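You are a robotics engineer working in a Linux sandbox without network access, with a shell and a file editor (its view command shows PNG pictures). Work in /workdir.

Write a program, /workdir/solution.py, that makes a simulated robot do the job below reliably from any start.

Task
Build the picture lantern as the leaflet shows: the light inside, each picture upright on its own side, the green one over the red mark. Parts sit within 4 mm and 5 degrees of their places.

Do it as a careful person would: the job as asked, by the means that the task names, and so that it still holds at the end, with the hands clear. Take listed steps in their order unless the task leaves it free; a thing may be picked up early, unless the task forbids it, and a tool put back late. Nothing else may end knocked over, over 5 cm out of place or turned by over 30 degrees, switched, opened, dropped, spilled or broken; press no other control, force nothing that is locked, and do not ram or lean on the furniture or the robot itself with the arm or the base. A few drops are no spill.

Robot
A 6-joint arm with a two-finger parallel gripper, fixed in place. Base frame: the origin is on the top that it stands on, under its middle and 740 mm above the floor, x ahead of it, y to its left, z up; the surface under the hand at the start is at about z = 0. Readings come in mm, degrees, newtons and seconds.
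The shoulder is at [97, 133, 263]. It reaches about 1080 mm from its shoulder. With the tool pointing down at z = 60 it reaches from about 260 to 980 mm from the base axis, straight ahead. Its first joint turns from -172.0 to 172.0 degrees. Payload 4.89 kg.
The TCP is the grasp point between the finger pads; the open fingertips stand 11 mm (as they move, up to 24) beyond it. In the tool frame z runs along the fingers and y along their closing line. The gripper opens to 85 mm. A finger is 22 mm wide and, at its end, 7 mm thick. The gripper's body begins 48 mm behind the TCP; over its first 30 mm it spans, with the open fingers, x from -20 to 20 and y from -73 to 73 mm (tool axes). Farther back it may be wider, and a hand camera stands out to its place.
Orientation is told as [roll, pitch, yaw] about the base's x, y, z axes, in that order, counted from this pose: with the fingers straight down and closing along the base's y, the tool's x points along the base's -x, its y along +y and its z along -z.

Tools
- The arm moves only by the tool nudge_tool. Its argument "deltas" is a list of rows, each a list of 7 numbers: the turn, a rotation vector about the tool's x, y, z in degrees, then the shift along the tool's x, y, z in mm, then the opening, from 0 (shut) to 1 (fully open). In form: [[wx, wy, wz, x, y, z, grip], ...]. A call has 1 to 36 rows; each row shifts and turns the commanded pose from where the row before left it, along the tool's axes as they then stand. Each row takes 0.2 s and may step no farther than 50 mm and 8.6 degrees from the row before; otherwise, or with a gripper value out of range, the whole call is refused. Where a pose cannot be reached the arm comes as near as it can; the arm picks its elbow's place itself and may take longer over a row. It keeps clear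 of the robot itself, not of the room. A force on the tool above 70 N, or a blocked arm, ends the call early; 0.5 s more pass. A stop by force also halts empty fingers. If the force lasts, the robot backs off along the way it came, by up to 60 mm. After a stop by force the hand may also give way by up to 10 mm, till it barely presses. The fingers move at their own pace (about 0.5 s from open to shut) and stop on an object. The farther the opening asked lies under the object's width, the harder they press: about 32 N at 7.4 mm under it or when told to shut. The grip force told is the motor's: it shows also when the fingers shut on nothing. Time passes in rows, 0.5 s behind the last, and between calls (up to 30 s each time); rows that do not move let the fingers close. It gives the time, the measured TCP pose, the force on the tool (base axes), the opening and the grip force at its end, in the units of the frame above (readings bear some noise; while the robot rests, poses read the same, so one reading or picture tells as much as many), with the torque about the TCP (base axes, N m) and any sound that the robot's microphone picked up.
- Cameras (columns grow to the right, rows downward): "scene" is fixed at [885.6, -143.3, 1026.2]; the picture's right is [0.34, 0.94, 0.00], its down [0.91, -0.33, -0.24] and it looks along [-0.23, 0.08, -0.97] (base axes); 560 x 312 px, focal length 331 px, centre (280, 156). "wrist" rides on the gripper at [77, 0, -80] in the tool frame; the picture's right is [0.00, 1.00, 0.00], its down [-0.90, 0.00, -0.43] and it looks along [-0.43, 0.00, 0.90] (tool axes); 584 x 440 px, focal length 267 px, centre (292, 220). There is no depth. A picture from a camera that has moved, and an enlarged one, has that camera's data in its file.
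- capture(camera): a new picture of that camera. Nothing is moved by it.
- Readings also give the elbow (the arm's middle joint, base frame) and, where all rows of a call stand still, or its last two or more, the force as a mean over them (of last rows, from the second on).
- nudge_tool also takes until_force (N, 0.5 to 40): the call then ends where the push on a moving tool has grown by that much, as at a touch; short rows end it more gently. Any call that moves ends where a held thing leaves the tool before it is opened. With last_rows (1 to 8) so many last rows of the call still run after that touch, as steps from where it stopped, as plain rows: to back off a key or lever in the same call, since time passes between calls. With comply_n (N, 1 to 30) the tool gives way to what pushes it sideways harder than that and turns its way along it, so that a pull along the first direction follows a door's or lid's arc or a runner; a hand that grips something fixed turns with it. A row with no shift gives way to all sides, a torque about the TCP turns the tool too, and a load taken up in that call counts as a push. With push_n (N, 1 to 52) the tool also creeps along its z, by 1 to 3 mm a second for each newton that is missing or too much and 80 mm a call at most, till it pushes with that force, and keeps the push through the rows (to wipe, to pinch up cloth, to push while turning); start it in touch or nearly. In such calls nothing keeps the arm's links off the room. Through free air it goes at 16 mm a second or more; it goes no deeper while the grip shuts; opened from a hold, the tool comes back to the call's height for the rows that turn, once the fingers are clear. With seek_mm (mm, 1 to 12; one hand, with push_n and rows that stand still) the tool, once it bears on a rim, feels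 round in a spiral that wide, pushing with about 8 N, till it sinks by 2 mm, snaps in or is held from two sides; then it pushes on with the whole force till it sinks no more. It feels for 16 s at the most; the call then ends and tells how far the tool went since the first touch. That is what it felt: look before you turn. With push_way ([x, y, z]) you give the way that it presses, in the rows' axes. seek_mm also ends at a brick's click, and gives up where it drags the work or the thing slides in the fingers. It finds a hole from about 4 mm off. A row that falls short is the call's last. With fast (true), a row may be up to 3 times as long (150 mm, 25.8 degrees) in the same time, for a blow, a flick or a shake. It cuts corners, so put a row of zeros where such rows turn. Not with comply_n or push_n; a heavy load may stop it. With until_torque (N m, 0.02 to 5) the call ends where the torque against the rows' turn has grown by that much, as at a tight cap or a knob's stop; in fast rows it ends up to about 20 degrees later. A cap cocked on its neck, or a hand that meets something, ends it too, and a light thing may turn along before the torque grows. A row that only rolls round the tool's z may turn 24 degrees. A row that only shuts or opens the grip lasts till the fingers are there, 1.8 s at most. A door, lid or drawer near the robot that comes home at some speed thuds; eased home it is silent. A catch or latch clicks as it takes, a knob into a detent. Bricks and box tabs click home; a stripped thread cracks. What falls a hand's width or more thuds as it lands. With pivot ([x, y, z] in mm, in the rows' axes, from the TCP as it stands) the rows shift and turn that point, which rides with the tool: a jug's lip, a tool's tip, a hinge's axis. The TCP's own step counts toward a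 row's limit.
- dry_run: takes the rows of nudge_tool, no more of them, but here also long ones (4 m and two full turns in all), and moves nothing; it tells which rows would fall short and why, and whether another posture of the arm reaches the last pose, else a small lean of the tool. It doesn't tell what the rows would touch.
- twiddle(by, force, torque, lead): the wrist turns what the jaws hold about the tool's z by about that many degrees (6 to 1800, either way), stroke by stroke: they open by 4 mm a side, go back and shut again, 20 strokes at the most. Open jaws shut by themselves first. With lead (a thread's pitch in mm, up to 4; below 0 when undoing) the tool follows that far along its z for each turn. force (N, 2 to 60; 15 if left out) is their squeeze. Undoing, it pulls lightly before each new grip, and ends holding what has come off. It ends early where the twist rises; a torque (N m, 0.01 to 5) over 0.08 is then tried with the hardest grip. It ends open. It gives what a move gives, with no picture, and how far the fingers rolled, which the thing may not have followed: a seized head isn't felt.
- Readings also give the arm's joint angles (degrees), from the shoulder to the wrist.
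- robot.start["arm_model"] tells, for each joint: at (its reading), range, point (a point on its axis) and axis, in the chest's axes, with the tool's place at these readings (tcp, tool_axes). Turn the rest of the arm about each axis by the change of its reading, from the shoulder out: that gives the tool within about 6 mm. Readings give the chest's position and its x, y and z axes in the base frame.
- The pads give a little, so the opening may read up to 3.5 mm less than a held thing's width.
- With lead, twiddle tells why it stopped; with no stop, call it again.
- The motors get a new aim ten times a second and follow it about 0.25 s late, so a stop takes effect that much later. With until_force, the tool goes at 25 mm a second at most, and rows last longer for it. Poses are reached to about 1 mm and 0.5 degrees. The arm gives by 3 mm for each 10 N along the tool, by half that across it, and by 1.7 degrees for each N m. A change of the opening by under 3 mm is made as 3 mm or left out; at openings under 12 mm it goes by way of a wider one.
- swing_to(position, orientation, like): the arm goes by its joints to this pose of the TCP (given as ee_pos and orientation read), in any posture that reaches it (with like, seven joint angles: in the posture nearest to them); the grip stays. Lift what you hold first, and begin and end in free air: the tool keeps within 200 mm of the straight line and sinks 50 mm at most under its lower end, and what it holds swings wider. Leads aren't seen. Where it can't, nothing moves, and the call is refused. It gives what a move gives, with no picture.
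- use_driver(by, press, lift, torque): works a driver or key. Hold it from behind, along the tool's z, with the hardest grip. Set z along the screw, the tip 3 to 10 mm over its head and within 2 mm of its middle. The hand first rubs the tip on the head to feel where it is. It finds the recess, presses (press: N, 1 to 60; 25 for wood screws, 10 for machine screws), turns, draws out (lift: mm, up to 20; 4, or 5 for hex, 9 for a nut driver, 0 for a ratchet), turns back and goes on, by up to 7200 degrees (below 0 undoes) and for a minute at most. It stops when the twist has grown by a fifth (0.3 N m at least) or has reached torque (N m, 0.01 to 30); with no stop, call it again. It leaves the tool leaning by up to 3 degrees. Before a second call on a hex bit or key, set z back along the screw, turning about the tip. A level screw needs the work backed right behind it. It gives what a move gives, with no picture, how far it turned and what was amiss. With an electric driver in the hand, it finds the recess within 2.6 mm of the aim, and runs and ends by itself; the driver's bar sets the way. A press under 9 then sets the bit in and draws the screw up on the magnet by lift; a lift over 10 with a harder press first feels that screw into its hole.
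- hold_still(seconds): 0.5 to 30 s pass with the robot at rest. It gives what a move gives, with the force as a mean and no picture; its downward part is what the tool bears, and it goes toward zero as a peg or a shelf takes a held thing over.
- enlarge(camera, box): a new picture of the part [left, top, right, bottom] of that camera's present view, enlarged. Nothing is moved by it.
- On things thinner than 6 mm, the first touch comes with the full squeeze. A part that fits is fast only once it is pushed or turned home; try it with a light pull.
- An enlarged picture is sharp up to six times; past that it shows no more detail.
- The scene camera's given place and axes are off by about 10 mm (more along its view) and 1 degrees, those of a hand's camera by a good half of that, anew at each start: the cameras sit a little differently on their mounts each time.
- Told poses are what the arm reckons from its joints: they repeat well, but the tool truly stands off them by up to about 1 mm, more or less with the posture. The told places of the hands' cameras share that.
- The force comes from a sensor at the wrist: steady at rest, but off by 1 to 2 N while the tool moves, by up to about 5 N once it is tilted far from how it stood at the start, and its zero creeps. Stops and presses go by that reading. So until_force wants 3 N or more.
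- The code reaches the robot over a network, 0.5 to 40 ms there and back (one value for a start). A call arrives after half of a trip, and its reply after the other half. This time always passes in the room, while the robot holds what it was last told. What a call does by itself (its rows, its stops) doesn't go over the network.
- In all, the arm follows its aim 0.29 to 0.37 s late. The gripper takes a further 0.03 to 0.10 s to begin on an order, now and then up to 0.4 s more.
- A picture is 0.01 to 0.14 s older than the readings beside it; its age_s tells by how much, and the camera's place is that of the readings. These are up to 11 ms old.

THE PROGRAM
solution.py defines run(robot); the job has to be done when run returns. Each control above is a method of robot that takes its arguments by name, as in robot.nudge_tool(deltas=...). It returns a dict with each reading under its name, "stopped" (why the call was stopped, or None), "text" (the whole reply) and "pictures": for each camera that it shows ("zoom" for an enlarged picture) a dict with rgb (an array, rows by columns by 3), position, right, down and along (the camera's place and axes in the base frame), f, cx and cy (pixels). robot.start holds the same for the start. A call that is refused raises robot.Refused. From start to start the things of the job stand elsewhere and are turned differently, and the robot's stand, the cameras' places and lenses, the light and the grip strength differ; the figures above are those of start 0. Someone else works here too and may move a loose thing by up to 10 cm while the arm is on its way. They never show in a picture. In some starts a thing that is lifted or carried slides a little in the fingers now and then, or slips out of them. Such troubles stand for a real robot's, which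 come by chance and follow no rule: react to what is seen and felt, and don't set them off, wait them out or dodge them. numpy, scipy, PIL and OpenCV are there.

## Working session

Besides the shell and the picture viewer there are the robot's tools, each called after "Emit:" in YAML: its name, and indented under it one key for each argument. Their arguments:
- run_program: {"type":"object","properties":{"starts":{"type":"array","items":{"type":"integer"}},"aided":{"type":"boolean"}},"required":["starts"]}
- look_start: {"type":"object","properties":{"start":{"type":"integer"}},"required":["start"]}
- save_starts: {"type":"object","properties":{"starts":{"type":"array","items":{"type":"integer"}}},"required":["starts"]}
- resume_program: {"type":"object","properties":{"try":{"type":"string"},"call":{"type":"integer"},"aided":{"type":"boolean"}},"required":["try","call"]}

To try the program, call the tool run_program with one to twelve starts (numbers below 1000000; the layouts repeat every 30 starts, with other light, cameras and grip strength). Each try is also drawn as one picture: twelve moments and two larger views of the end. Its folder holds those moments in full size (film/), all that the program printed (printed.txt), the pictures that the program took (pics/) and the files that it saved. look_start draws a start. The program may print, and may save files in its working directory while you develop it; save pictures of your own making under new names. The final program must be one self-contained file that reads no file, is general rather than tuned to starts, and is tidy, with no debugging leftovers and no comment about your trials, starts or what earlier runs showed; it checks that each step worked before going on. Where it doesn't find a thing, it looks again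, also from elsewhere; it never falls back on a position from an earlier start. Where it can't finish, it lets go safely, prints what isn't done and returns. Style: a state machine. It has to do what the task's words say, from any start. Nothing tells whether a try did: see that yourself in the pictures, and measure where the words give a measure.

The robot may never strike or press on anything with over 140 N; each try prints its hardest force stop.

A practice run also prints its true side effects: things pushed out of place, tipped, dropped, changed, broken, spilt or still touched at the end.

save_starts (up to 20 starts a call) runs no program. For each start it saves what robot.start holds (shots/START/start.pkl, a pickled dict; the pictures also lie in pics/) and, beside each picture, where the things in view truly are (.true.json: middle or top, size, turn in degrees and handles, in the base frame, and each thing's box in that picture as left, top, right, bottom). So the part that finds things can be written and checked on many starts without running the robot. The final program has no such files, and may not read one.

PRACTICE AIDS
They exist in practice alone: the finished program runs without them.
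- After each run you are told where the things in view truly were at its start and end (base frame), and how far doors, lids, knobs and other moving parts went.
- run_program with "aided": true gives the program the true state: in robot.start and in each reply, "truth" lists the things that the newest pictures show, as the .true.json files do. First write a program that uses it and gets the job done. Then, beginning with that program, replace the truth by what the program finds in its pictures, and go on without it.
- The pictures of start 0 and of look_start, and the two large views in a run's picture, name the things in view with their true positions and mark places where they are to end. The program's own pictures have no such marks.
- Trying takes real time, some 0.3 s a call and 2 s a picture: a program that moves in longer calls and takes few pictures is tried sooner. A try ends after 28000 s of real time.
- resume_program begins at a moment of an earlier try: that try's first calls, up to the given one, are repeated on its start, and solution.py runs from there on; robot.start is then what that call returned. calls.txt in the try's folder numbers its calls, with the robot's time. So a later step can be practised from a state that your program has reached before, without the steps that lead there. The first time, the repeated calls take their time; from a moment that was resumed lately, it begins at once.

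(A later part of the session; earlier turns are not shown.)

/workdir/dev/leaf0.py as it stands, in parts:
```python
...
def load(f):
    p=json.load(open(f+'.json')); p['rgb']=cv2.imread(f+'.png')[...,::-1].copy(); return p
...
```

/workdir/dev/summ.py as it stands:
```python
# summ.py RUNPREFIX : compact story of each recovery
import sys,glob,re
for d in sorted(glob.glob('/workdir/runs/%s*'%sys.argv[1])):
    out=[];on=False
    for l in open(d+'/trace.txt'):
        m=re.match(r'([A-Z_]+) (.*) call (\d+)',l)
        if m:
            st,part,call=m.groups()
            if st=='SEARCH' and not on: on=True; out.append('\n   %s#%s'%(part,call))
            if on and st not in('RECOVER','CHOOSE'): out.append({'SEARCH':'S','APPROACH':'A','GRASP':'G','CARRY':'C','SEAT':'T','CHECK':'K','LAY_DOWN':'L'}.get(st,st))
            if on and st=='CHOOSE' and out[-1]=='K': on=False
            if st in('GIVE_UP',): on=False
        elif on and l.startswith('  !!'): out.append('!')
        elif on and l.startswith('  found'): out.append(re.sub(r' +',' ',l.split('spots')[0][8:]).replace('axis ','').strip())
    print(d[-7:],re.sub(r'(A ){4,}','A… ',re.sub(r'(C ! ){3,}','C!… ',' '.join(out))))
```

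```bash
cd /workdir && python3 dev/summ.py 020; echo; cat runs/020_start89/trace.txt | cut -c1-260; echo; head -60 runs/020_start86/trace.txt | cut -c1-220; cat runs/020_start89/calls.txt | head; ls runs/020_start89/pics
```

```text
start82 
   post 2#91 S [679.5 87.2 22.1] [0.95, 0.31, 0.09] A G C T K 
   blue picture#191 S ! S ! S ! S [507.8 -99.3 24.6] [-0.62, 0.79, -0.0] A ! A G C T K 
   yellow picture#311 S [724.3 166.6 21.4] [0.29, -0.93, -0.23] A G C T K 
   blue picture#378 S [585.2 -13.5 19.7] [-0.08, -0.97, 0.21] A G C L A G C T K 
   roof#453 S [ 366.4 -283.2 37.1] [-0.03, 0.03, 1.0] A G C!… GIVE_UP
start83 
   light#39 S ! S ! S ! S ! S ! S ! GIVE_UP
start84 
   post 1#72 S [629.1 121.4 18.2] [-0.52, -0.85, 0.07] A G C T K 
   post 3#150 S [712.3 131.2 63.6] [-0.0, 0.0, 1.0] A G C T K 
   orange picture#247 S [812. 125. 8.8] [0.61, -0.78, -0.14] A G C T K 
   yellow picture#305 S [608.9 75.5 18. ] [0.07, 0.98, -0.17] A G C L A G C T K 
   roof#402 S [ 279.4 -248.1 34.4] [0.0, -0.0, 1.0] A G C T K
start85 
   light#42 S [547.6 -40.2 11.4] [0.01, 0.02, 1.0] A G C T K 
   post 1#88 S [625.3 111.7 59.5] [-0.0, -0.0, 1.0] A G C T K 
   yellow picture#251 S [642.3 240.5 17.9] [-0.91, 0.32, -0.25] A G C L A G C T K 
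   green picture#324 S [695.8 85.2 16.1] [-0.74, -0.6, -0.3] A G C L A G C T K
start86 
   post 1#82 S [741.5 244.1 63.5] [-0.0, 0.0, 1.0] A G C T K 
   blue picture#201 S [821. 399.1 49.5] [0.04, -0.04, 1.0] A G C T K 
   green picture#298 S [942.2 328.5 11.8] [0.7, 0.71, 0.0] A G ! S [927.2 344.8 14. ] [0.66, 0.75, -0.0] A G ! S [910.4 369. 13.9] [0.58, 0.77, -0.26] A G C L A G C T K 
   roof#447 S [372.6 -96.2 34.5] [0.0, -0.0, 1.0] A G C T K
start87 
   light#39 S [ 642.8 -109.3 5.5] [-0.02, 0.03, 1.0] A G C T K S [589.7 11.9 46.6] [0.11, -0.01, 0.99] A G C T ! C T ! C T ! C T ! C T ! C T ! C T ! C T ! GIVE_UP
start88 
   post 1#61 S [710. 32.8 14.7] [0.47, 0.88, 0.08] A G C T K 
   post 3#140 S [802.5 153. 63.3] [-0.0, -0.0, 1.0] A G C T K 
   blue picture#215 S [825.8 269.9 54.8] [-0.12, -0.1, 0.99] A G C T K 
   orange picture#268 S [872.4 75.6 6.9] [0.86, -0.5, -0.08] A G C L A G C ! S [650.7 147.6 13.9] [0.94, 0.16, 0.29] A G C T K 
   roof#422 S [ 345.1 -251.9 34.1] [-0.0, 0.0, 1.0] A G C T K
start89 
start90 
   post 3#105 S [775.5 126.4 99.4] [0.01, 0.0, 1.0] A S ! S [775.2 126.3 100.9] [0.01, 0.01, 1.0] A S [775.4 126.3 108.7] [0.01, 0.01, 1.0] A S [775.3 126.4 94.8] [0.0, 0.01, 1.0] A S ! S [775.3 126.4 93.6] [0.01, 0.01, 1.0] A S [775.4 126.3 104.1] [0.01, 0.01, 1.0] A S [775.4 126.3 104.1] [0.01, 0.01, 1.0] A S ! S [775.4 126.4 104.1] [0.01, 0.01, 1.0] A S [775.4 126.3 104.1] [0.01, 0.01, 1.0] A S [775.1 126.3 93.7] [0.01, 0.01, 1.0] A S ! A G C T K 
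   post 3#467 S [775.6 126. 97.9] [0.01, 0.01, 1.0] A S [775.7 126.1 112.2] [0.01, 0.01, 1.0] A S [775.6 126.2 112.2] [0.01, 0.01, 1.0] A S ! S [775.8 126.2 112.2] [0.01, 0.01, 1.0] A S [775.9 126.3 112.2] [0.01, 0.01, 1.0] A S [775.7 126. 112.2] [0.01, 0.01, 1.0] A S ! GIVE_UP
start91 
   post 2#83 S [705.5 79.8 15.7] [-0.72, 0.69, 0.08] A G C T ! C T K 
   orange picture#215 S [852.8 197.5 55.7] [-0.36, 0.43, 0.83] A G C T K 
   yellow picture#268 S [791.4 298. 55. ] [0.13, 0.09, 0.99] A G C T K 
   roof#345 S [ 320.8 -257. 34.3] [-0.0, -0.0, 1.0] A G C T K

FIND_LEAFLET  call 0
    fit v1 LEAFLET seen 0.61 sup 0.97 mer 0.93 d [ 4.8 -2.5 20.1  0.8  0.4  1.1] at [285.  252.   20.1] yaw 50.2 tilt 0.9
    fit v1 LEAFLET seen 1.00 sup 0.34 mer 0.24 d [-6.8 -6.4  2.7 -1.1  1.4  1.1] at [ 370.8 -121.7    2.7] yaw -31.5 tilt 1.8
    fit v1 LEAFLET seen 0.87 sup 0.57 mer 0.37 d [-8.8 -1.2  0.  -0.3  1.  -2.2] at [  67.5 -355.3    0. ] yaw -157.6 tilt 1.0
  #2 21 rows  [382.4 284.8 434.6] [-0.2  0.7 18.6] F [-0.2  0.4 -0.4] op 85.2 t 2  out of reach, approached as far as the arm can: row 4 (row 4: joint 6 at its end (1 is at the shoulder); short by 3.0 mm and 7.0 degrees)
  !! Trouble('a move ended early (out of reach)')
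FIND_LEAFLET  call 2
    fit v2 LEAFLET seen 0.61 sup 0.94 mer 0.90 d [ 4.8 -2.5 20.   0.7  0.3  1.1] at [285. 252.  20.] yaw 50.2 tilt 0.8
    fit v2 LEAFLET seen 1.00 sup 0.30 mer 0.20 d [-1.4 -3.6  6.5 -1.5  0.5 -1.3] at [ 376.9 -122.3    6.5] yaw -33.9 tilt 1.6
    fit v2 LEAFLET seen 0.87 sup 0.51 mer 0.35 d [-10.5  -2.4   0.6  -1.    0.3  -1.7] at [  68.6 -353.5    0.6] yaw -157.1 tilt 1.0
  #4 19 rows  [381.3 285.3 434.4] [-0.2  0.7 19.1] F [0.1 0.5 0.3] op 85.2 t 4  out of reach, approached as far as the arm can: row 1 (row 1: joint 6 at its end (1 is at the shoulder); short by 2.0 mm and 3.0 degrees)
  !! Trouble('a move ended early (out of reach)')
FIND_LEAFLET  call 4
    fit v3 LEAFLET seen 0.61 sup 0.94 mer 0.90 d [ 4.8 -2.5 20.   0.7  0.3  1.1] at [285. 252.  20.] yaw 50.2 tilt 0.8
    fit v3 LEAFLET seen 1.00 sup 0.33 mer 0.24 d [-5.6 -6.9  5.7 -1.5  1.   0.7] at [ 371.6 -122.8    5.7] yaw -32.0 tilt 1.8
    fit v3 LEAFLET seen 0.71 sup 0.44 mer 0.30 d [-0.6 -3.4  1.9 -0.  -0.7  3. ] at [416.6 319.6   1.9] yaw -70.5 tilt 0.7
  #6 19 rows  [381.7 286.1 434.3] [-0.2  0.7 19.1] F [0.1 0.4 0. ] op 85.2 t 6  out of reach, approached as far as the arm can: row 1 (row 1: joint 6 at its end (1 is at the shoulder); short by 2.0 mm and 3.0 degrees)
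  !! Trouble('a move ended early (out of reach)')
FIND_LEAFLET  call 6
    fit v4 LEAFLET seen 0.61 sup 0.94 mer 0.90 d [ 4.9 -2.5 19.9  0.6  0.3  1.1] at [285.1 252.   19.9] yaw 50.2 tilt 0.7
    fit v4 LEAFLET seen 1.00 sup 0.29 mer 0.22 d [-0.3  0.6 12.9 -1.4  0.7 -2.6] at [ 380.1 -119.4   12.9] yaw -35.2 tilt 1.5
    fit v4 LEAFLET seen 0.87 sup 0.50 mer 0.39 d [-11.7  -2.5   3.   -0.9  -0.2  -1.3] at [  69.6 -352.9    3. ] yaw -156.7 tilt 0.9
  #8 19 rows  [380.9 286.7 434.2] [-0.2  0.7 19.1] F [ 0.6 -0.1  0.4] op 85.2 t 7  out of reach, approached as far as the arm can: row 1 (row 1: joint 6 at its end (1 is at the shoulder); short by 2.0 mm and 3.0 degrees)
  !! Trouble('a move ended early (out of reach)')
GIVE_UP  call 8
RETURN_LEAFLET  call 8

FIND_LEAFLET  call 0
  #1 7 rows  [445.2 -82.2 430. ] [-0.1 -0.1  0.1] F [0.2 0.2 0.2] op 85.1 t 2  
    fit v1 LEAFLET seen 1.00 sup 0.61 mer 0.56 d [ 4.8 -2.8  1.4  1.3 -0.1  8.2] at [365.6 300.2   1.4] yaw 41.0 tilt 1.3
    fit v1 LEAFLET seen 1.00 sup 0.41 mer 0.32 d [ 4.4 -5.6 -1.2 -1.1 -0.   0.5] at [434.4 355.6  -1.2] yaw -89.4 tilt 1.1
    fit v1 LEAFLET seen 0.85 sup 0.48 mer 0.32 d [-8.1 -9.7  2.2  0.1 -0.8  4.2] at [-79.8  87.4   2.2] yaw 45.1 tilt 0.8
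  #3 14 rows  [445.3 -82.1 429.6] [ 0.  -0.1 88.2] F [ 0.2 -0.6  0.7] op 85.1 t 6  
    fit v2 LEAFLET seen 0.61 sup 0.44 mer 0.41 d [-5.2 -6.   2.3 -0.3 -0.4 -2.7] at [ 320.1 -147.9    2.3] yaw 38.3 tilt 0.5
  #5 13 rows  [445.2 -82.  429.5] [-0.1 -0.1  8.2] F [-0.3 -0.2  0.5] op 85.1 t 10  
    fit v3 LEAFLET seen 0.46 sup 0.77 mer 0.71 d [-8.2  5.8  7.7  0.4 -0.4  1.4] at [370.  319.    7.7] yaw 42.3 tilt 0.5
    fit v3 LEAFLET seen 0.65 sup 0.30 mer 0.19 d [-8.8 -1.5  4.1 -0.7 -0.4 -1.1] at [ 551.4 -197.8    4.1] yaw -25.5 tilt 0.8
  #7 13 rows  [445.3 -82.1 430. ] [ -0.2  -0.1 -72. ] F [0.3 0.1 0.3] op 85.1 t 14  
    fit v4 LEAFLET seen 0.82 sup 0.62 mer 0.46 d [ 8.7 -1.9 -1.5  0.9 -4.6 -0.8] at [ 475.7 -172.2   -1.5] yaw 130.1 tilt 4.7
  #9 13 rows  [445.4 -82.2 429.7] [  -0.2   -0.1 -151.7] F [0.2 0.1 0.2] op 85.1 t 18  
    fit v5 LEAFLET seen 0.89 sup 0.68 mer 0.52 d [  8.4 -16.4 -48.3  -0.3   1.8   5. ] at [ 315.9 -169.2  -48.3] yaw 37.7 tilt 1.9
    fit v5 LEAFLET seen 0.64 sup 0.45 mer 0.27 d [ 1.5  4.  10.2 -0.6 -0.4  1.3] at [ 444.2 -320.9   10.2] yaw -80.4 tilt 0.7
    fit v5 LEAFLET seen 0.48 sup 0.66 mer 0.58 d [ 7.4  2.7 -1.6  1.  -0.7  0.4] at [207.4 297.2  -1.6] yaw -40.4 tilt 1.2
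  !! Trouble('the leaflet was not found')
FIND_LEAFLET  call 10
    fit v6 LEAFLET seen 1.00 sup 0.62 mer 0.57 d [-3.1  3.   1.3  1.3 -0.3  4.2] at [365.7 300.6   1.3] yaw 41.0 tilt 1.4
    fit v6 LEAFLET seen 1.00 sup 0.43 mer 0.31 d [ 4.2 -5.8 -0.6 -1.2 -0.2  0.9] at [434.2 355.8  -0.6] yaw -89.0 tilt 1.2
    fit v6 LEAFLET seen 0.86 sup 0.47 mer 0.32 d [-3.4 -1.1 -3.1  0.5  0.1  5.3] at [-81.9  86.9  -3.1] yaw 46.2 tilt 0.5
  #12 34 rows  [445.6 -81.9 429.8] [ 0.3  0.  88. ] F [ 0.4 -0.1  0.5] op 85.1 t 27  
    fit v7 LEAFLET seen 0.61 sup 0.19 mer 0.15 d [-13.    4.3   0.7  -1.4  -0.2  -5. ] at [259.8  83.    0.7] yaw 177.8 tilt 1.4
    fit v7 LEAFLET seen 0.61 sup 0.44 mer 0.42 d [-5.1 -5.8  4.9 -0.5 -0.2 -2.7] at [ 319.9 -147.7    4.9] yaw 38.2 tilt 0.5
  #14 13 rows  [445.6 -81.8 429.6] [0.2 0.  8.3] F [ 0.  -0.6  0.5] op 85.1 t 31  
    fit v8 LEAFLET seen 0.46 sup 0.77 mer 0.71 d [-7.6  5.9  7.4  0.4 -0.3  1.4] at [370.4 319.4   7.4] yaw 42.3 tilt 0.5
    fit v8 LEAFLET seen 0.67 sup 0.35 mer 0.29 d [ 0.3  8.4 17.2  0.8  3.6 -2.3] at [ 372.  -257.3   17.2] yaw 71.4 tilt 3.7
  #16 13 rows  [445.3 -82.3 429.7] [  0.2   0.  -71.7] F [0.2 0.2 0.4] op 85.1 t 35  
  #18 13 rows  [445.3 -82.3 429.5] [   0.1    0.  -152. ] F [0.2 0.1 0. ] op 85.1 t 39  
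    fit v10 LEAFLET seen 0.85 sup 0.74 mer 0.61 d [  8.8 -14.3 -30.8   1.2   1.9   5.1] at [ 315.2 -167.2  -30.8] yaw 37.9 tilt 2.3
    fit v10 LEAFLET seen 0.36 sup 1.00 mer 0.99 d [ 6.8 -8.3 -2.2  0.1 -0.2 -6.4] at [370.7 319.7  -2.2] yaw 42.7 tilt 0.2
    fit v10 LEAFLET seen 0.61 sup 0.44 mer 0.31 d [ 8.   0.6  9.3 -1.5 -2.5  2.5] at [ 441.7 -327.8    9.3] yaw -79.2 tilt 2.9
  #20 36 rows  [ 441.2 -175.8  430. ] [  0.    4.6 109.3] F [-0.3  0.3  0.3] op 85.1 t 48  
  #21 4 rows  [ 441.3 -182.6  430.4] [  0.1   5.1 127.8] F [ 0.  -0.2  0.6] op 85.1 t 49  
    fit v11 LEAFLET seen 0.80 sup 0.28 mer 0.19 d [-5.   4.1 -2.7  0.5  0.5 -1.7] at [ 283.7 -187.8   -2.7] yaw 42.2 tilt 0.7
  !! Trouble('the leaflet was not found')
FIND_LEAFLET  call 22
    fit v12 LEAFLET seen 1.00 sup 0.88 mer 0.84 d [ -4.2  14.  -11.9  -0.2   1.2   1.1] at [367.7 307.8 -11.9] yaw 42.0 tilt 1.3
    fit v12 LEAFLET seen 1.00 sup 0.48 mer 0.35 d [-4.2 -0.5 -5.  -1.4  0.   0.7] at [439.5 364.2  -5. ] yaw -89.2 tilt 1.4
    fit v12 LEAFLET seen 1.00 sup 0.54 mer 0.39 d [ 0.7  1.8  1.1 -0.2 -0.9  1.6] at [  0.9 198.3   1.1] yaw -129.2 tilt 0.9
  #24 16 rows  [493.9 301.5 429.8] [ -0.2   5.  132. ] F [-0.7  0.4  0.5] op 85.1 t 54  
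    fit v13 LEAFLET seen 0.73 sup 1.00 mer 0.95 d [-2.6  7.   3.   0.2 -0.5  0.6] at [371.  321.2   3. ] yaw 42.6 tilt 0.5
    fit v13 LEAFLET seen 0.75 sup 0.54 mer 0.49 d [ 3.1  2.   1.1 -0.3 -0.3  0.6] at [338.7 291.3   1.1] yaw 42.7 tilt 0.4
    fit v13 LEAFLET seen 0.78 sup 0.12 mer 0.10 d [-1.3 -2.  -1.7 -0.  -0.1 -1.4] at [377.4 270.4  -1.7] yaw 24.6 tilt 0.1
MOVE_LEAFLET  call 25
  #26 18 rows  [385.8 452.2 312.9] [-30.1  -0.1  43. ] F [-1.1  0.9  2.5] op 60.0 t 58  
  #27 11 rows 8 [402.5 433.2 270.6] [-30.1   0.   43. ] F [-1.   1.1  2.2] op 60.0 t 61  
  #28 1 rows  [402.4 433.3 270.6] [-30.1  -0.1  42.5] F [-2.3  1.1  2.4] op 2.9 t 62  
  #29 6 rows  [419.  458.7 270.9] [-30.   -0.3  42.5] F [-1.4  1.3  2.4] op 3.2 t 64  
  #30 1 rows  [419.  458.7 270.8] [-30.2   0.1  42.9] F [-1.4  1.   2.5] op 60.0 t 65  
  #31 9 rows  [398.3 481.  432. ] [-30.2   0.1  42.9] F [-1.4  1.2  1.9] op 60.0 t 68  
  #32 15 rows  [513.6 340.6 430.7] [ -0.1   5.1 132.7] F [0.3 0.5 0.9] op 85.1 t 71  
    fit v14 LEAFLET seen 0.73 sup 1.00 mer 0.97 d [ 0.3  5.7  3.5  0.3 -0.5 -0.2] at [383.3 350.8   3.5] yaw 42.4 tilt 0.6
    fit v14 LEAFLET seen 0.83 sup 0.16 mer 0.09 d [ 0.9 -0.4 -1.5 -0.1  0.3 -0.7] at [427.7 307.1  -1.5] yaw 65.9 tilt 0.4
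    fit v14 LEAFLET seen 0.80 sup 0.59 mer 0.53 d [-2.6  1.5  1.8  0.1 -0.7 -0.2] at [334.  305.9   1.8] yaw 42.4 tilt 0.7
MOVE_LEAFLET  call 33
FIND_BASE  call 33
  #35 27 rows  [489.5 190.6 512.4] [ -0.2  -3.9 -47.6] F [0.4 0.2 0.8] op 85.1 t 77  
    fit v15 BASE seen 1.00 sup 0.89 mer 0.76 d [ 2.8 -3.1  0.   0.   0.  -5.9] at [563.9 153.5   0. ] yaw 35.1 tilt 0.0
CALIBRATE  call 36
1 0.0 s capture
2 2.3 s nudge_tool
3 2.3 s capture
4 4.0 s nudge_tool
5 4.0 s capture
6 5.7 s nudge_tool
7 5.8 s capture
8 7.4 s nudge_tool
000_scene.json
000_scene.png
000_wrist.json
000_wrist.png
001_scene.json
001_scene.png
003_scene.json
003_scene.png
005_scene.json
005_scene.png
007_scene.json
007_scene.png
```

View /workdir/runs/020_start89/film.png

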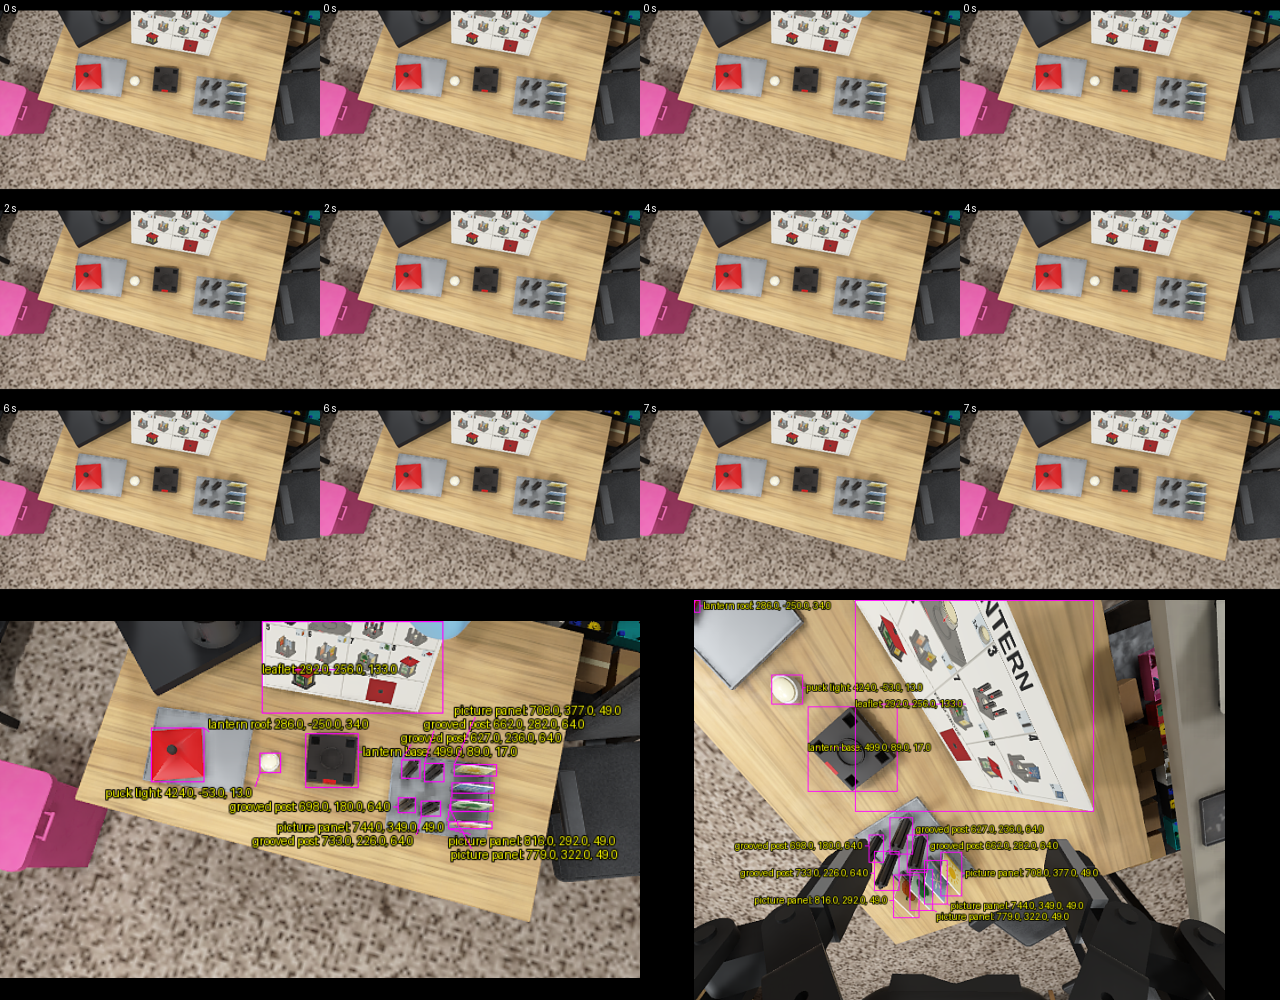

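```bash
cd /workdir && ls shots | head -50 | tr '\n' ' '; echo; python3 - <<'EOF'
import pickle,glob,numpy as np
np.set_printoptions(precision=1,suppress=True,linewidth=200)
for f in sorted(glob.glob('shots/*/start.pkl'),key=lambda s:int(s.split('/')[1])):
    s=pickle.load(open(f,'rb'))
    print(f.split('/')[1],np.array(s['ee_pos']),np.array(s['orientation']),np.array(s['joint angles']),np.array(s['arm_model']['range'])[:,1], np.array(s['chest position']))
EOF
```

```text
0 1 10 11 12 13 14 15 16 17 18 19 2 20 21 22 23 24 25 26 27 28 29 3 4 5 6 7 8 9 
0 [565.5  -0.8 322.6] [0. 0. 0.] [-15.5   2.    0.  106.3 108.3  90.  -15.5] [170. 112.   0. 164. 273. 170. 175.] [ -0.   0. 263.]
1 [495.6 347.6 288.4] [0. 0. 0.] [ 24.7  10.7   0.  101.9 112.5  89.9  24.6] [170. 112.   0. 164. 273. 170. 175.] [ -0.1  -0.  263.1]
2 [521.2  36.4 343.1] [-0.1 -0.1  0.1] [-12.3  -4.9   0.  109.9 105.1  90.  -12.4] [170. 112.   0. 164. 273. 170. 175.] [ -0.1  -0.1 263. ]
3 [613.8 231.4 353.6] [ 0.1 -0.1  0. ] [  9.8  13.8   0.   88.  101.9  89.9   9.8] [170. 112.   0. 164. 273. 170. 175.] [ -0.1  -0.2 262.9]
4 [ 501.9 -147.7  259.9] [0.  0.1 0. ] [-35.2   0.2   0.  118.1 118.2  90.1 -35.2] [170. 112.   0. 164. 273. 170. 175.] [ -0.1  -0.1 262.9]
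5 [389.9 309.6 257.5] [0.  0.1 0. ] [ 25.9  -1.5   0.  120.2 118.6  90.   25.9] [170. 112.   0. 164. 273. 170. 175.] [  0.2   0.  263. ]
6 [344.6 333.7 287.8] [ 0.   0.  -0.1] [ 31.7  -5.7   0.  119.1 113.5  90.   31.8] [170. 112.   0. 164. 273. 170. 175.] [ -0.   0. 263.]
7 [ 541.9 -119.9  281.5] [0. 0. 0.] [-29.6   3.    0.  111.7 114.7  90.  -29.6] [170. 112.   0. 164. 273. 170. 175.] [ -0.1   0.1 263. ]
8 [ 303.  -506.7  354.5] [0. 0. 0.] [-78.2   8.6   0.   94.2 102.7  90.  -78.2] [170. 112.   0. 164. 273. 170. 175.] [ -0.1   0.  263. ]
9 [294.9 344.5 354.4] [0.  0.  0.1] [ 37.  -12.    0.  114.1 102.1  90.   36.9] [170. 112.   0. 164. 273. 170. 175.] [ -0.1   0.2 263. ]
10 [479.  334.5 275.5] [0.  0.1 0.1] [ 24.1   8.7   0.  106.3 114.8  89.9  24. ] [170. 112.   0. 164. 273. 170. 175.] [  0.    0.1 263.1]
11 [552.2  39.4 275.4] [0.  0.1 0. ] [-11.2   3.    0.  112.7 115.6  90.  -11.1] [170. 112.   0. 164. 273. 170. 175.] [  0.1  -0.1 262.9]
12 [587.5 203.3 256.7] [0. 0. 0.] [  7.3  13.5   0.  103.4 116.9  90.    7.4] [170. 112.   0. 164. 273. 170. 175.] [ -0.2  -0.1 263. ]
13 [615.3 220.2 353.2] [0. 0. 0.] [  8.7  13.4   0.   88.6 102.   90.    8.7] [170. 112.   0. 164. 273. 170. 175.] [  0.   -0.1 263. ]
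14 [496.1 -56.6 312.6] [0.  0.  0.1] [-25.1  -6.9   0.  116.3 109.4  90.  -25.2] [170. 112.   0. 164. 273. 170. 175.] [  0.  -0. 263.]
15 [501.9 407.2 257.6] [0.  0.1 0. ] [ 29.8  18.    0.   97.3 115.3  90.   29.8] [170. 112.   0. 164. 273. 170. 175.] [ -0.1   0.1 263.1]
16 [533.6   4.  341.4] [0. 0. 0.] [-16.   -3.2   0.  108.6 105.4  90.  -16. ] [170. 112.   0. 164. 273. 170. 175.] [  0.   0. 263.]
17 [609.2 252.8 352.6] [0.  0.  0.1] [ 11.9  14.4   0.   87.3 101.7  90.   11.9] [170. 112.   0. 164. 273. 170. 175.] [  0.  -0. 263.]
18 [610.9 247.  353.2] [ 0.1  0.  -0.1] [ 11.3  14.2   0.   87.5 101.8  89.9  11.3] [170. 112.   0. 164. 273. 170. 175.] [  0.   -0.3 263. ]
19 [600.2 290.3 353.3] [0. 0. 0.] [ 15.6  15.6   0.   85.8 101.3  90.   15.6] [170. 112.   0. 164. 273. 170. 175.] [  0.1   0.1 262.9]
20 [383.1 230.5 302.9] [ 0.1  0.1 -0.1] [ 15.7 -13.    0.  122.7 109.6  89.9  15.8] [170. 112.   0. 164. 273. 170. 175.] [ -0.   -0.1 263. ]
21 [645.6 -35.8 326.4] [0. 0. 0.] [-16.7  12.9   0.   93.2 106.1  90.  -16.7] [170. 112.   0. 164. 273. 170. 175.] [ -0.    0.2 263. ]
22 [583.8  55.4 310.1] [0. 0. 0.] [ -8.7   5.6   0.  104.4 110.   90.   -8.7] [170. 112.   0. 164. 273. 170. 175.] [ -0.    0.1 263. ]
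23 [614.2 139.6 256.5] [0. 0. 0.] [  0.6  14.4   0.  102.3 116.7  90.    0.6] [170. 112.   0. 164. 273. 170. 175.] [  0.1   0.  262.9]
24 [518.9 211.4 315.6] [0. 0. 0.] [  9.4   2.3   0.  107.  109.4  90.    9.4] [170. 112.   0. 164. 273. 170. 175.] [ -0.2  -0.1 263.1]
25 [580.5 151.9 292.2] [0. 0. 0.] [  1.9   8.5   0.  103.9 112.4  90.    1.9] [170. 112.   0. 164. 273. 170. 175.] [ -0.1   0.1 263. ]
26 [288.  420.9 340.1] [0. 0. 0.] [ 45.3  -2.4   0.  108.  105.6  90.   45.3] [170. 112.   0. 164. 273. 170. 175.] [  0.1  -0.  263.3]
27 [448.2 124.2 257.1] [-0.1  0.   0. ] [ -1.4  -8.3   0.  126.3 118.1  90.1  -1.4] [170. 112.   0. 164. 273. 170. 175.] [  0.    0.  262.8]
28 [444.2   5.2 334.4] [0. 0. 0.] [-19.6 -16.5   0.  120.4 103.9  90.  -19.6] [170. 112.   0. 164. 273. 170. 175.] [  0.2   0.  262.9]
29 [340.1 499.8 304.8] [0. 0. 0.] [ 47.2  11.9   0.   97.7 109.7  90.   47.2] [170. 112.   0. 164. 273. 170. 175.] [ -0.1   0.1 263. ]
```

Emit:
save_starts:
  starts: [89,86]

```text
shots/89: start.pkl, pics/000_scene.true.json, pics/000_wrist.true.json
shots/86: start.pkl, pics/000_scene.true.json, pics/000_wrist.true.json
```

```bash
cd /workdir && python3 - <<'EOF'
import pickle,glob,numpy as np
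np.set_printoptions(precision=1,suppress=True,linewidth=200)
for n in (89,29,86,26):
    s=pickle.load(open('shots/%d/start.pkl'%n,'rb'))
    print(n,np.array(s['ee_pos']),np.array(s['orientation']),np.array(s['joint angles']),np.array(s['arm_model']['range']).tolist(), np.array(s['chest position']))
    print(np.array(s['arm_model']['point']).round().tolist(), np.array(s['arm_model']['axis']).round(2).tolist())
EOF
grep -h "start.*#1 \|^  #[12] " runs/*/trace.txt | awk '{print}' | wc -l; for d in runs/*_start*; do [ -f $d/trace.txt ] && echo $d $(grep -m1 "^  #" $d/trace.txt | cut -c1-80); done | tail -60
```

```text
89 [377.5 287.5 435. ] [0. 0. 0.] [  23.9   15.7    0.    73.7  269.3  -90.  -156. ] [[-170.0, 170.0], [-95.0, 112.0], [0.0, 0.0], [2.0, 164.0], [-66.0, 273.0], [-170.0, 170.0], [-175.0, 175.0]] [  0.3   0.  263. ]
[[60.0, 0.0, 0.0], [4.0, 126.0, 0.0], [4.0, 126.0, 0.0], [162.0, 53.0, 409.0], [520.0, 212.0, 414.0], [469.0, 328.0, 414.0], [377.0, 288.0, 314.0]] [[0.0, 0.0, 1.0], [-0.41, 0.91, 0.0], [0.0, 0.0, 0.0], [-0.41, 0.91, 0.0], [0.41, -0.91, 0.0], [0.91, 0.41, 0.0], [0.0, 0.0, -1.0]]
29 [340.1 499.8 304.8] [0. 0. 0.] [ 47.2  11.9   0.   97.7 109.7  90.   47.2] [[-170.0, 170.0], [-95.0, 112.0], [0.0, 0.0], [2.0, 164.0], [-66.0, 273.0], [-170.0, 170.0], [-175.0, 175.0]] [ -0.1   0.1 263. ]
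[[60.0, 0.0, 0.0], [-41.0, 94.0, 0.0], [-41.0, 94.0, 0.0], [115.0, 69.0, 416.0], [365.0, 340.0, 284.0], [272.0, 426.0, 284.0], [340.0, 500.0, 184.0]] [[0.0, 0.0, 1.0], [-0.73, 0.68, 0.0], [0.0, 0.0, 0.0], [-0.73, 0.68, 0.0], [0.73, -0.68, 0.0], [-0.68, -0.73, -0.0], [0.0, 0.0, -1.0]]
86 [445.4 -82.9 298.9] [-0.1 -0.1  0.1] [-32.  -13.2   0.  123.5 110.4  90.1 -32.1] [[-170.0, 170.0], [-95.0, 112.0], [0.0, 0.0], [2.0, 164.0], [-66.0, 273.0], [-170.0, 170.0], [-175.0, 175.0]] [  0.   0. 263.]
[[60.0, 0.0, 0.0], [133.0, 117.0, 0.0], [133.0, 117.0, 0.0], [-19.0, 57.0, 414.0], [293.0, -137.0, 278.0], [360.0, -29.0, 278.0], [445.0, -83.0, 178.0]] [[0.0, 0.0, 1.0], [0.53, 0.85, 0.0], [0.0, 0.0, 0.0], [0.53, 0.85, 0.0], [-0.53, -0.85, 0.0], [-0.85, 0.53, -0.0], [0.0, -0.0, -1.0]]
26 [288.  420.9 340.1] [0. 0. 0.] [ 45.3  -2.4   0.  108.  105.6  90.   45.3] [[-170.0, 170.0], [-95.0, 112.0], [0.0, 0.0], [2.0, 164.0], [-66.0, 273.0], [-170.0, 170.0], [-175.0, 175.0]] [  0.1  -0.  263.3]
[[60.0, 0.0, 0.0], [-38.0, 97.0, 0.0], [-38.0, 97.0, 0.0], [42.0, -8.0, 425.0], [308.0, 261.0, 319.0], [218.0, 350.0, 319.0], [288.0, 421.0, 219.0]] [[0.0, 0.0, 1.0], [-0.71, 0.7, 0.0], [0.0, 0.0, 0.0], [-0.71, 0.7, 0.0], [0.71, -0.7, 0.0], [-0.7, -0.71, 0.0], [0.0, -0.0, -1.0]]
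59
runs/013_start30 #1 7 rows [566.8 311.4 430.5] [0. 0. 0.] F [ 0.4 -0.2 -0.2] op 85.2 t 2
runs/013_start37 #1 7 rows [431. 45.7 430.5] [ 0. -0.1 0. ] F [-0.1 -0.3 -0.5] op 85.1 t 2
runs/013_start49 #1 4 rows [601.1 290.2 430.2] [ 0. 0.1 -0.1] F [ 0.4 -0.2 0.1] op 85.3 t 2
runs/013_start55 #1 4 rows [608.1 259.6 430. ] [0. 0. 0.] F [ 0.5 0.1 -0.1] op 85.3 t 2
runs/014_start31 #1 6 rows [602.8 -14.8 429.9] [0. 0. 0.] F [-0.4 0. -0.3] op 85.0 t 2
runs/014_start32 #1 5 rows [618.7 196.7 429.7] [0. 0. 0.] F [-0.2 -0.2 -0.2] op 85.1 t 2
runs/014_start33 #1 8 rows [463.7 154.1 429.8] [ 0. -0.1 0. ] F [0.6 0.1 0.2] op 85.2 t 2
runs/014_start34 #1 8 rows [488.4 -82.9 429.9] [0. 0. 0.] F [-0.4 0.6 -0.7] op 85.3 t 2
runs/014_start35 #1 5 rows [369.8 227.2 430.1] [0. 0. 0.] F [ 0.1 0.1 -0.8] op 85.0 t 2
runs/014_start36 #1 5 rows [614.8 222.5 430.3] [0. 0. 0.] F [ 0. -0.1 -0.3] op 85.1 t 2
runs/014_start38 #1 8 rows [ 604.3 -226.3 429.7] [0. 0. 0.] F [-0.2 0.1 -0.7] op 85.3 t 2
runs/014_start39 #1 5 rows [615.7 217.5 430. ] [0. 0. 0.] F [ 0.8 -0.4 -1. ] op 85.3 t 2
runs/014_start40 #1 8 rows [ 452. -119.3 430.2] [0. 0.1 0.1] F [ 0.2 -0.1 0.2] op 85.2 t 2
runs/014_start41 #1 8 rows [450.9 -16.4 430.3] [ 0. -0.2 0.1] F [ 0.5 0.2 -0.3] op 85.1 t 2
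runs/015_start42 #1 5 rows [607.3 261.7 430.3] [0. 0. 0.] F [-0.2 -0.3 -1.1] op 85.3 t 2
runs/015_start43 #1 6 rows [456. 88.6 430.3] [0. 0. 0.] F [-0.1 -0.2 -0.9] op 85.2 t 2
runs/015_start44 #1 8 rows [ 478.3 -271. 429.8] [0. 0. 0.] F [ 0.1 -0.3 0.3] op 85.0 t 2
runs/015_start45 #1 6 rows [437.7 98.7 430.8] [0. 0. 0.] F [-0.5 0.1 -0.4] op 85.2 t 2
runs/015_start46 #1 6 rows [561.8 -60.2 429.9] [0. 0. 0.] F [-0.6 0.2 -0.3] op 85.3 t 2
runs/015_start47 #1 5 rows [455.7 342.9 430. ] [0. 0.1 0.1] F [-1.5 -0.2 -0.8] op 85.2 t 2
runs/015_start48 #1 5 rows [610.7 246.6 430. ] [0.1 0. 0. ] F [ 0.7 -0.4 -0.2] op 85.1 t 2
runs/015_start50 #1 5 rows [618.7 190.2 429.7] [0. 0. 0.] F [-0.3 0. -0.7] op 85.2 t 2
runs/015_start51 #1 5 rows [614. 226.1 429.4] [ 0. 0. -0.1] F [ 0. -0.2 -0.2] op 85.2 t 2
runs/015_start52 #1 8 rows [290.8 324.3 430.1] [0. 0. 0.1] F [ 0. -0.5 -0.4] op 85.2 t 2
runs/015_start53 #1 8 rows [476. 294.9 429.5] [ 0. 0.1 -0.1] F [ 0.3 0.1 -0.5] op 85.1 t 2
runs/015_start54 #1 6 rows [452.8 368.9 430.1] [ 0. -0.1 0. ] F [ 0.3 -0.1 -0.2] op 85.2 t 2
runs/016_start42 #221 21 rows [521. 224.8 513. ] [ 0.3 -3.9 -40.2] F [ 0.6 -0.3 0.1] op 85
runs/017_start42 #243 13 rows [692.1 -11.5 174.3] [ 0.6 45. -43.3] F [ 2.1 -1.3 2.3] op 85
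runs/018_start60 #1 7 rows [467.6 170.8 430. ] [0. 0. 0.] F [-0.1 -0.1 -0.2] op 85.1 t 2
runs/018_start61 #1 8 rows [454.9 332.8 429.6] [0. 0.2 0. ] F [-0.5 -0.1 -0.6] op 85.1 t 2
runs/018_start62 #1 8 rows [462.1 148.7 429.8] [ 0. -0.1 0. ] F [-0.1 -0.1 -1. ] op 85.2 t 2
runs/018_start63 #1 5 rows [361.6 346.2 429.7] [0. 0.1 0. ] F [-0.2 0.1 -0.3] op 85.0 t 2
runs/018_start64 #1 8 rows [520.3 244.8 429.9] [0. 0. 0.] F [ 0.3 -0.4 -0.1] op 85.2 t 2
runs/018_start65 #1 7 rows [620.2 -80.1 430.1] [0. 0. 0.] F [ 0.1 0. -0.4] op 85.2 t 2
runs/018_start66 #1 6 rows [572.2 -15.8 430.1] [-0.1 0. 0. ] F [-0.2 0.4 0.1] op 85.2 t 2
runs/018_start67 #1 9 rows [464.4 305.4 430. ] [0. 0.2 0.1] F [ 0. -0.2 -0.3] op 85.2 t 2
runs/018_start68 #1 7 rows [453.5 65.6 429.8] [ 0. 0. -0.1] F [-0.5 -0.6 -0.9] op 85.1 t 2
runs/018_start69 #1 7 rows [438.9 44.9 429.9] [0. 0. 0.] F [-0.3 0. -0.4] op 85.1 t 2
runs/018_start70 #1 7 rows [538.7 205.4 430.2] [0. 0. 0.] F [-0.3 0.8 -0.9] op 85.2 t 2
runs/018_start71 #1 7 rows [475.8 432.7 430. ] [0. 0. 0.] F [ 0. 0. -0.2] op 85.3 t 2
runs/019_start72 #1 5 rows [607.4 261.9 430. ] [0. 0.1 0. ] F [ 0.1 -0.3 -0.1] op 85.2 t 2
runs/019_start73 #1 5 rows [615.2 220.1 430.1] [0. 0. 0.] F [ 0.2 1.3 -0.3] op 85.1 t 2
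runs/019_start74 #1 7 rows [524. 281. 429.9] [0. 0. 0.] F [-0.2 -0.2 -0.4] op 85.3 t 2
runs/019_start75 #1 7 rows [387.8 357.3 430.2] [ 0.1 -0.1 0.1] F [-0.2 0.5 -0.2] op 85.2 t 2
runs/019_start76 #1 8 rows [503. 247.1 429.5] [0. 0. 0.] F [ 0.2 -0.3 -1. ] op 85.2 t 2
runs/019_start77 #1 5 rows [426.5 329.6 429.9] [0. 0.1 0. ] F [-0.7 1. 0.2] op 85.3 t 2
runs/019_start78 #1 5 rows [501.4 406.5 429.8] [ 0. -0.1 0. ] F [-0.1 0.1 -0.9] op 85.2 t 2
runs/019_start79 #1 5 rows [468.9 284.3 430.3] [ 0. -0.1 0. ] F [ 0.1 -0.1 -0.5] op 85.1 t 2
runs/019_start80 #1 7 rows [439.8 159.2 429.5] [0. 0. 0.] F [-0.2 -0.3 -0.3] op 85.3 t 2
runs/019_start81 #1 5 rows [614.6 226.3 429.8] [ 0.1 -0.1 0. ] F [-0.3 0.1 -0.3] op 85.2 t 2
runs/020_start82 #1 9 rows [440.7 193. 430.5] [ 0. -0.1 0. ] F [-0.6 -0.2 0.2] op 85.2 t 2
runs/020_start83 #1 8 rows [435.1 272.4 430.2] [0.1 0. 0. ] F [-0.3 0.6 -0.1] op 85.1 t 2
runs/020_start84 #1 6 rows [296.6 366.1 430.2] [0. 0. 0.] F [ 0. 0.1 -0.2] op 85.1 t 2
runs/020_start85 #1 5 rows [608.3 259.5 430.3] [ 0. -0.1 0. ] F [ 0.2 -0.2 -0.7] op 85.0 t 2
runs/020_start86 #1 7 rows [445.2 -82.2 430. ] [-0.1 -0.1 0.1] F [0.2 0.2 0.2] op 85.1 t 2
runs/020_start87 #1 7 rows [608.1 39.7 430.3] [ 0. 0. -0.1] F [ 0.1 -0.1 -0.5] op 85.2 t 2
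runs/020_start88 #1 5 rows [616. 216.3 429.8] [ 0. -0.1 0. ] F [ 0.2 -0.6 -0.3] op 85.1 t 2
runs/020_start89 #2 21 rows [382.4 284.8 434.6] [-0.2 0.7 18.6] F [-0.2 0.4 -0.4] op 85.2 t
runs/020_start90 #1 5 rows [616.1 209.1 429.4] [0. 0. 0.] F [0.2 0. 0. ] op 85.1 t 2
runs/020_start91 #1 7 rows [ 516.9 -215.8 429.3] [-0.1 -0.1 0. ] F [0.5 0. 0.2] op 85.2 t 2
```

Emit:
save_starts:
  starts: [1000,1001,1002,1003,1004,1005,1006,1007,1008,1009,1010,1011,1012,1013,1014,1015,1016,1017,1018,1019]

```text
shots/1000: start.pkl, pics/000_scene.true.json, pics/000_wrist.true.json
shots/1001: start.pkl, pics/000_scene.true.json, pics/000_wrist.true.json
shots/1002: start.pkl, pics/000_scene.true.json, pics/000_wrist.true.json
shots/1003: start.pkl, pics/000_scene.true.json, pics/000_wrist.true.json
shots/1004: start.pkl, pics/000_scene.true.json, pics/000_wrist.true.json
shots/1005: start.pkl, pics/000_scene.true.json, pics/000_wrist.true.json
shots/1006: start.pkl, pics/000_scene.true.json, pics/000_wrist.true.json
shots/1007: start.pkl, pics/000_scene.true.json, pics/000_wrist.true.json
shots/1008: start.pkl, pics/000_scene.true.json, pics/000_wrist.true.json
shots/1009: start.pkl, pics/000_scene.true.json, pics/000_wrist.true.json
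shots/1010: start.pkl, pics/000_scene.true.json, pics/000_wrist.true.json
shots/1011: start.pkl, pics/000_scene.true.json, pics/000_wrist.true.json
shots/1012: start.pkl, pics/000_scene.true.json, pics/000_wrist.true.json
shots/1013: start.pkl, pics/000_scene.true.json, pics/000_wrist.true.json
shots/1014: start.pkl, pics/000_scene.true.json, pics/000_wrist.true.json
shots/1015: start.pkl, pics/000_scene.true.json, pics/000_wrist.true.json
shots/1016: start.pkl, pics/000_scene.true.json, pics/000_wrist.true.json
shots/1017: start.pkl, pics/000_scene.true.json, pics/000_wrist.true.json
shots/1018: start.pkl, pics/000_scene.true.json, pics/000_wrist.true.json
shots/1019: start.pkl, pics/000_scene.true.json, pics/000_wrist.true.json
```

Emit:
save_starts:
  starts: [1020,1021,1022,1023,1024,1025,1026,1027,1028,1029,1030,1031,1032,1033,1034,1035,1036,1037,1038,1039]

```text
shots/1020: start.pkl, pics/000_scene.true.json, pics/000_wrist.true.json
shots/1021: start.pkl, pics/000_scene.true.json, pics/000_wrist.true.json
shots/1022: start.pkl, pics/000_scene.true.json, pics/000_wrist.true.json
shots/1023: start.pkl, pics/000_scene.true.json, pics/000_wrist.true.json
shots/1024: start.pkl, pics/000_scene.true.json, pics/000_wrist.true.json
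shots/1025: start.pkl, pics/000_scene.true.json, pics/000_wrist.true.json
shots/1026: start.pkl, pics/000_scene.true.json, pics/000_wrist.true.json
shots/1027: start.pkl, pics/000_scene.true.json, pics/000_wrist.true.json
shots/1028: start.pkl, pics/000_scene.true.json, pics/000_wrist.true.json
shots/1029: start.pkl, pics/000_scene.true.json, pics/000_wrist.true.json
shots/1030: start.pkl, pics/000_scene.true.json, pics/000_wrist.true.json
shots/1031: start.pkl, pics/000_scene.true.json, pics/000_wrist.true.json
shots/1032: start.pkl, pics/000_scene.true.json, pics/000_wrist.true.json
start 1033: the simulator could not run this start; take another
shots/1034: start.pkl, pics/000_scene.true.json, pics/000_wrist.true.json
shots/1035: start.pkl, pics/000_scene.true.json, pics/000_wrist.true.json
shots/1036: start.pkl, pics/000_scene.true.json, pics/000_wrist.true.json
shots/1037: start.pkl, pics/000_scene.true.json, pics/000_wrist.true.json
shots/1038: start.pkl, pics/000_scene.true.json, pics/000_wrist.true.json
shots/1039: start.pkl, pics/000_scene.true.json, pics/000_wrist.true.json
```

Emit:
save_starts:
  starts: [1040,1041,1042,1043,1044,1045,1046,1047,1048,1049,1050,1051,1052,1053,1054,1055,1056,1057,1058,1059]

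```text
shots/1040: start.pkl, pics/000_scene.true.json, pics/000_wrist.true.json
shots/1041: start.pkl, pics/000_scene.true.json, pics/000_wrist.true.json
shots/1042: start.pkl, pics/000_scene.true.json, pics/000_wrist.true.json
shots/1043: start.pkl, pics/000_scene.true.json, pics/000_wrist.true.json
shots/1044: start.pkl, pics/000_scene.true.json, pics/000_wrist.true.json
shots/1045: start.pkl, pics/000_scene.true.json, pics/000_wrist.true.json
shots/1046: start.pkl, pics/000_scene.true.json, pics/000_wrist.true.json
shots/1047: start.pkl, pics/000_scene.true.json, pics/000_wrist.true.json
shots/1048: start.pkl, pics/000_scene.true.json, pics/000_wrist.true.json
shots/1049: start.pkl, pics/000_scene.true.json, pics/000_wrist.true.json
shots/1050: start.pkl, pics/000_scene.true.json, pics/000_wrist.true.json
shots/1051: start.pkl, pics/000_scene.true.json, pics/000_wrist.true.json
shots/1052: start.pkl, pics/000_scene.true.json, pics/000_wrist.true.json
shots/1053: start.pkl, pics/000_scene.true.json, pics/000_wrist.true.json
shots/1054: start.pkl, pics/000_scene.true.json, pics/000_wrist.true.json
shots/1055: start.pkl, pics/000_scene.true.json, pics/000_wrist.true.json
shots/1056: start.pkl, pics/000_scene.true.json, pics/000_wrist.true.json
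shots/1057: start.pkl, pics/000_scene.true.json, pics/000_wrist.true.json
shots/1058: start.pkl, pics/000_scene.true.json, pics/000_wrist.true.json
shots/1059: start.pkl, pics/000_scene.true.json, pics/000_wrist.true.json
```

Emit:
save_starts:
  starts: [1060,1061,1062,1063,1064,1065,1066,1067,1068,1069,1070,1071,1072,1073,1074,1075,1076,1077,1078,1079]

```text
shots/1060: start.pkl, pics/000_scene.true.json, pics/000_wrist.true.json
shots/1061: start.pkl, pics/000_scene.true.json, pics/000_wrist.true.json
shots/1062: start.pkl, pics/000_scene.true.json, pics/000_wrist.true.json
shots/1063: start.pkl, pics/000_scene.true.json, pics/000_wrist.true.json
shots/1064: start.pkl, pics/000_scene.true.json, pics/000_wrist.true.json
shots/1065: start.pkl, pics/000_scene.true.json, pics/000_wrist.true.json
shots/1066: start.pkl, pics/000_scene.true.json, pics/000_wrist.true.json
shots/1067: start.pkl, pics/000_scene.true.json, pics/000_wrist.true.json
shots/1068: start.pkl, pics/000_scene.true.json, pics/000_wrist.true.json
shots/1069: start.pkl, pics/000_scene.true.json, pics/000_wrist.true.json
shots/1070: start.pkl, pics/000_scene.true.json, pics/000_wrist.true.json
shots/1071: start.pkl, pics/000_scene.true.json, pics/000_wrist.true.json
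shots/1072: start.pkl, pics/000_scene.true.json, pics/000_wrist.true.json
shots/1073: start.pkl, pics/000_scene.true.json, pics/000_wrist.true.json
shots/1074: start.pkl, pics/000_scene.true.json, pics/000_wrist.true.json
shots/1075: start.pkl, pics/000_scene.true.json, pics/000_wrist.true.json
shots/1076: start.pkl, pics/000_scene.true.json, pics/000_wrist.true.json
shots/1077: start.pkl, pics/000_scene.true.json, pics/000_wrist.true.json
shots/1078: start.pkl, pics/000_scene.true.json, pics/000_wrist.true.json
shots/1079: start.pkl, pics/000_scene.true.json, pics/000_wrist.true.json
```

Emit:
save_starts:
  starts: [1080,1081,1082,1083,1084,1085,1086,1087,1088,1089,1090,1091,1092,1093,1094,1095,1096,1097,1098,1099]

```text
shots/1080: start.pkl, pics/000_scene.true.json, pics/000_wrist.true.json
shots/1081: start.pkl, pics/000_scene.true.json, pics/000_wrist.true.json
shots/1082: start.pkl, pics/000_scene.true.json, pics/000_wrist.true.json
shots/1083: start.pkl, pics/000_scene.true.json, pics/000_wrist.true.json
shots/1084: start.pkl, pics/000_scene.true.json, pics/000_wrist.true.json
shots/1085: start.pkl, pics/000_scene.true.json, pics/000_wrist.true.json
shots/1086: start.pkl, pics/000_scene.true.json, pics/000_wrist.true.json
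shots/1087: start.pkl, pics/000_scene.true.json, pics/000_wrist.true.json
shots/1088: start.pkl, pics/000_scene.true.json, pics/000_wrist.true.json
shots/1089: start.pkl, pics/000_scene.true.json, pics/000_wrist.true.json
shots/1090: start.pkl, pics/000_scene.true.json, pics/000_wrist.true.json
shots/1091: start.pkl, pics/000_scene.true.json, pics/000_wrist.true.json
shots/1092: start.pkl, pics/000_scene.true.json, pics/000_wrist.true.json
shots/1093: start.pkl, pics/000_scene.true.json, pics/000_wrist.true.json
shots/1094: start.pkl, pics/000_scene.true.json, pics/000_wrist.true.json
shots/1095: start.pkl, pics/000_scene.true.json, pics/000_wrist.true.json
shots/1096: start.pkl, pics/000_scene.true.json, pics/000_wrist.true.json
shots/1097: start.pkl, pics/000_scene.true.json, pics/000_wrist.true.json
shots/1098: start.pkl, pics/000_scene.true.json, pics/000_wrist.true.json
shots/1099: start.pkl, pics/000_scene.true.json, pics/000_wrist.true.json
```

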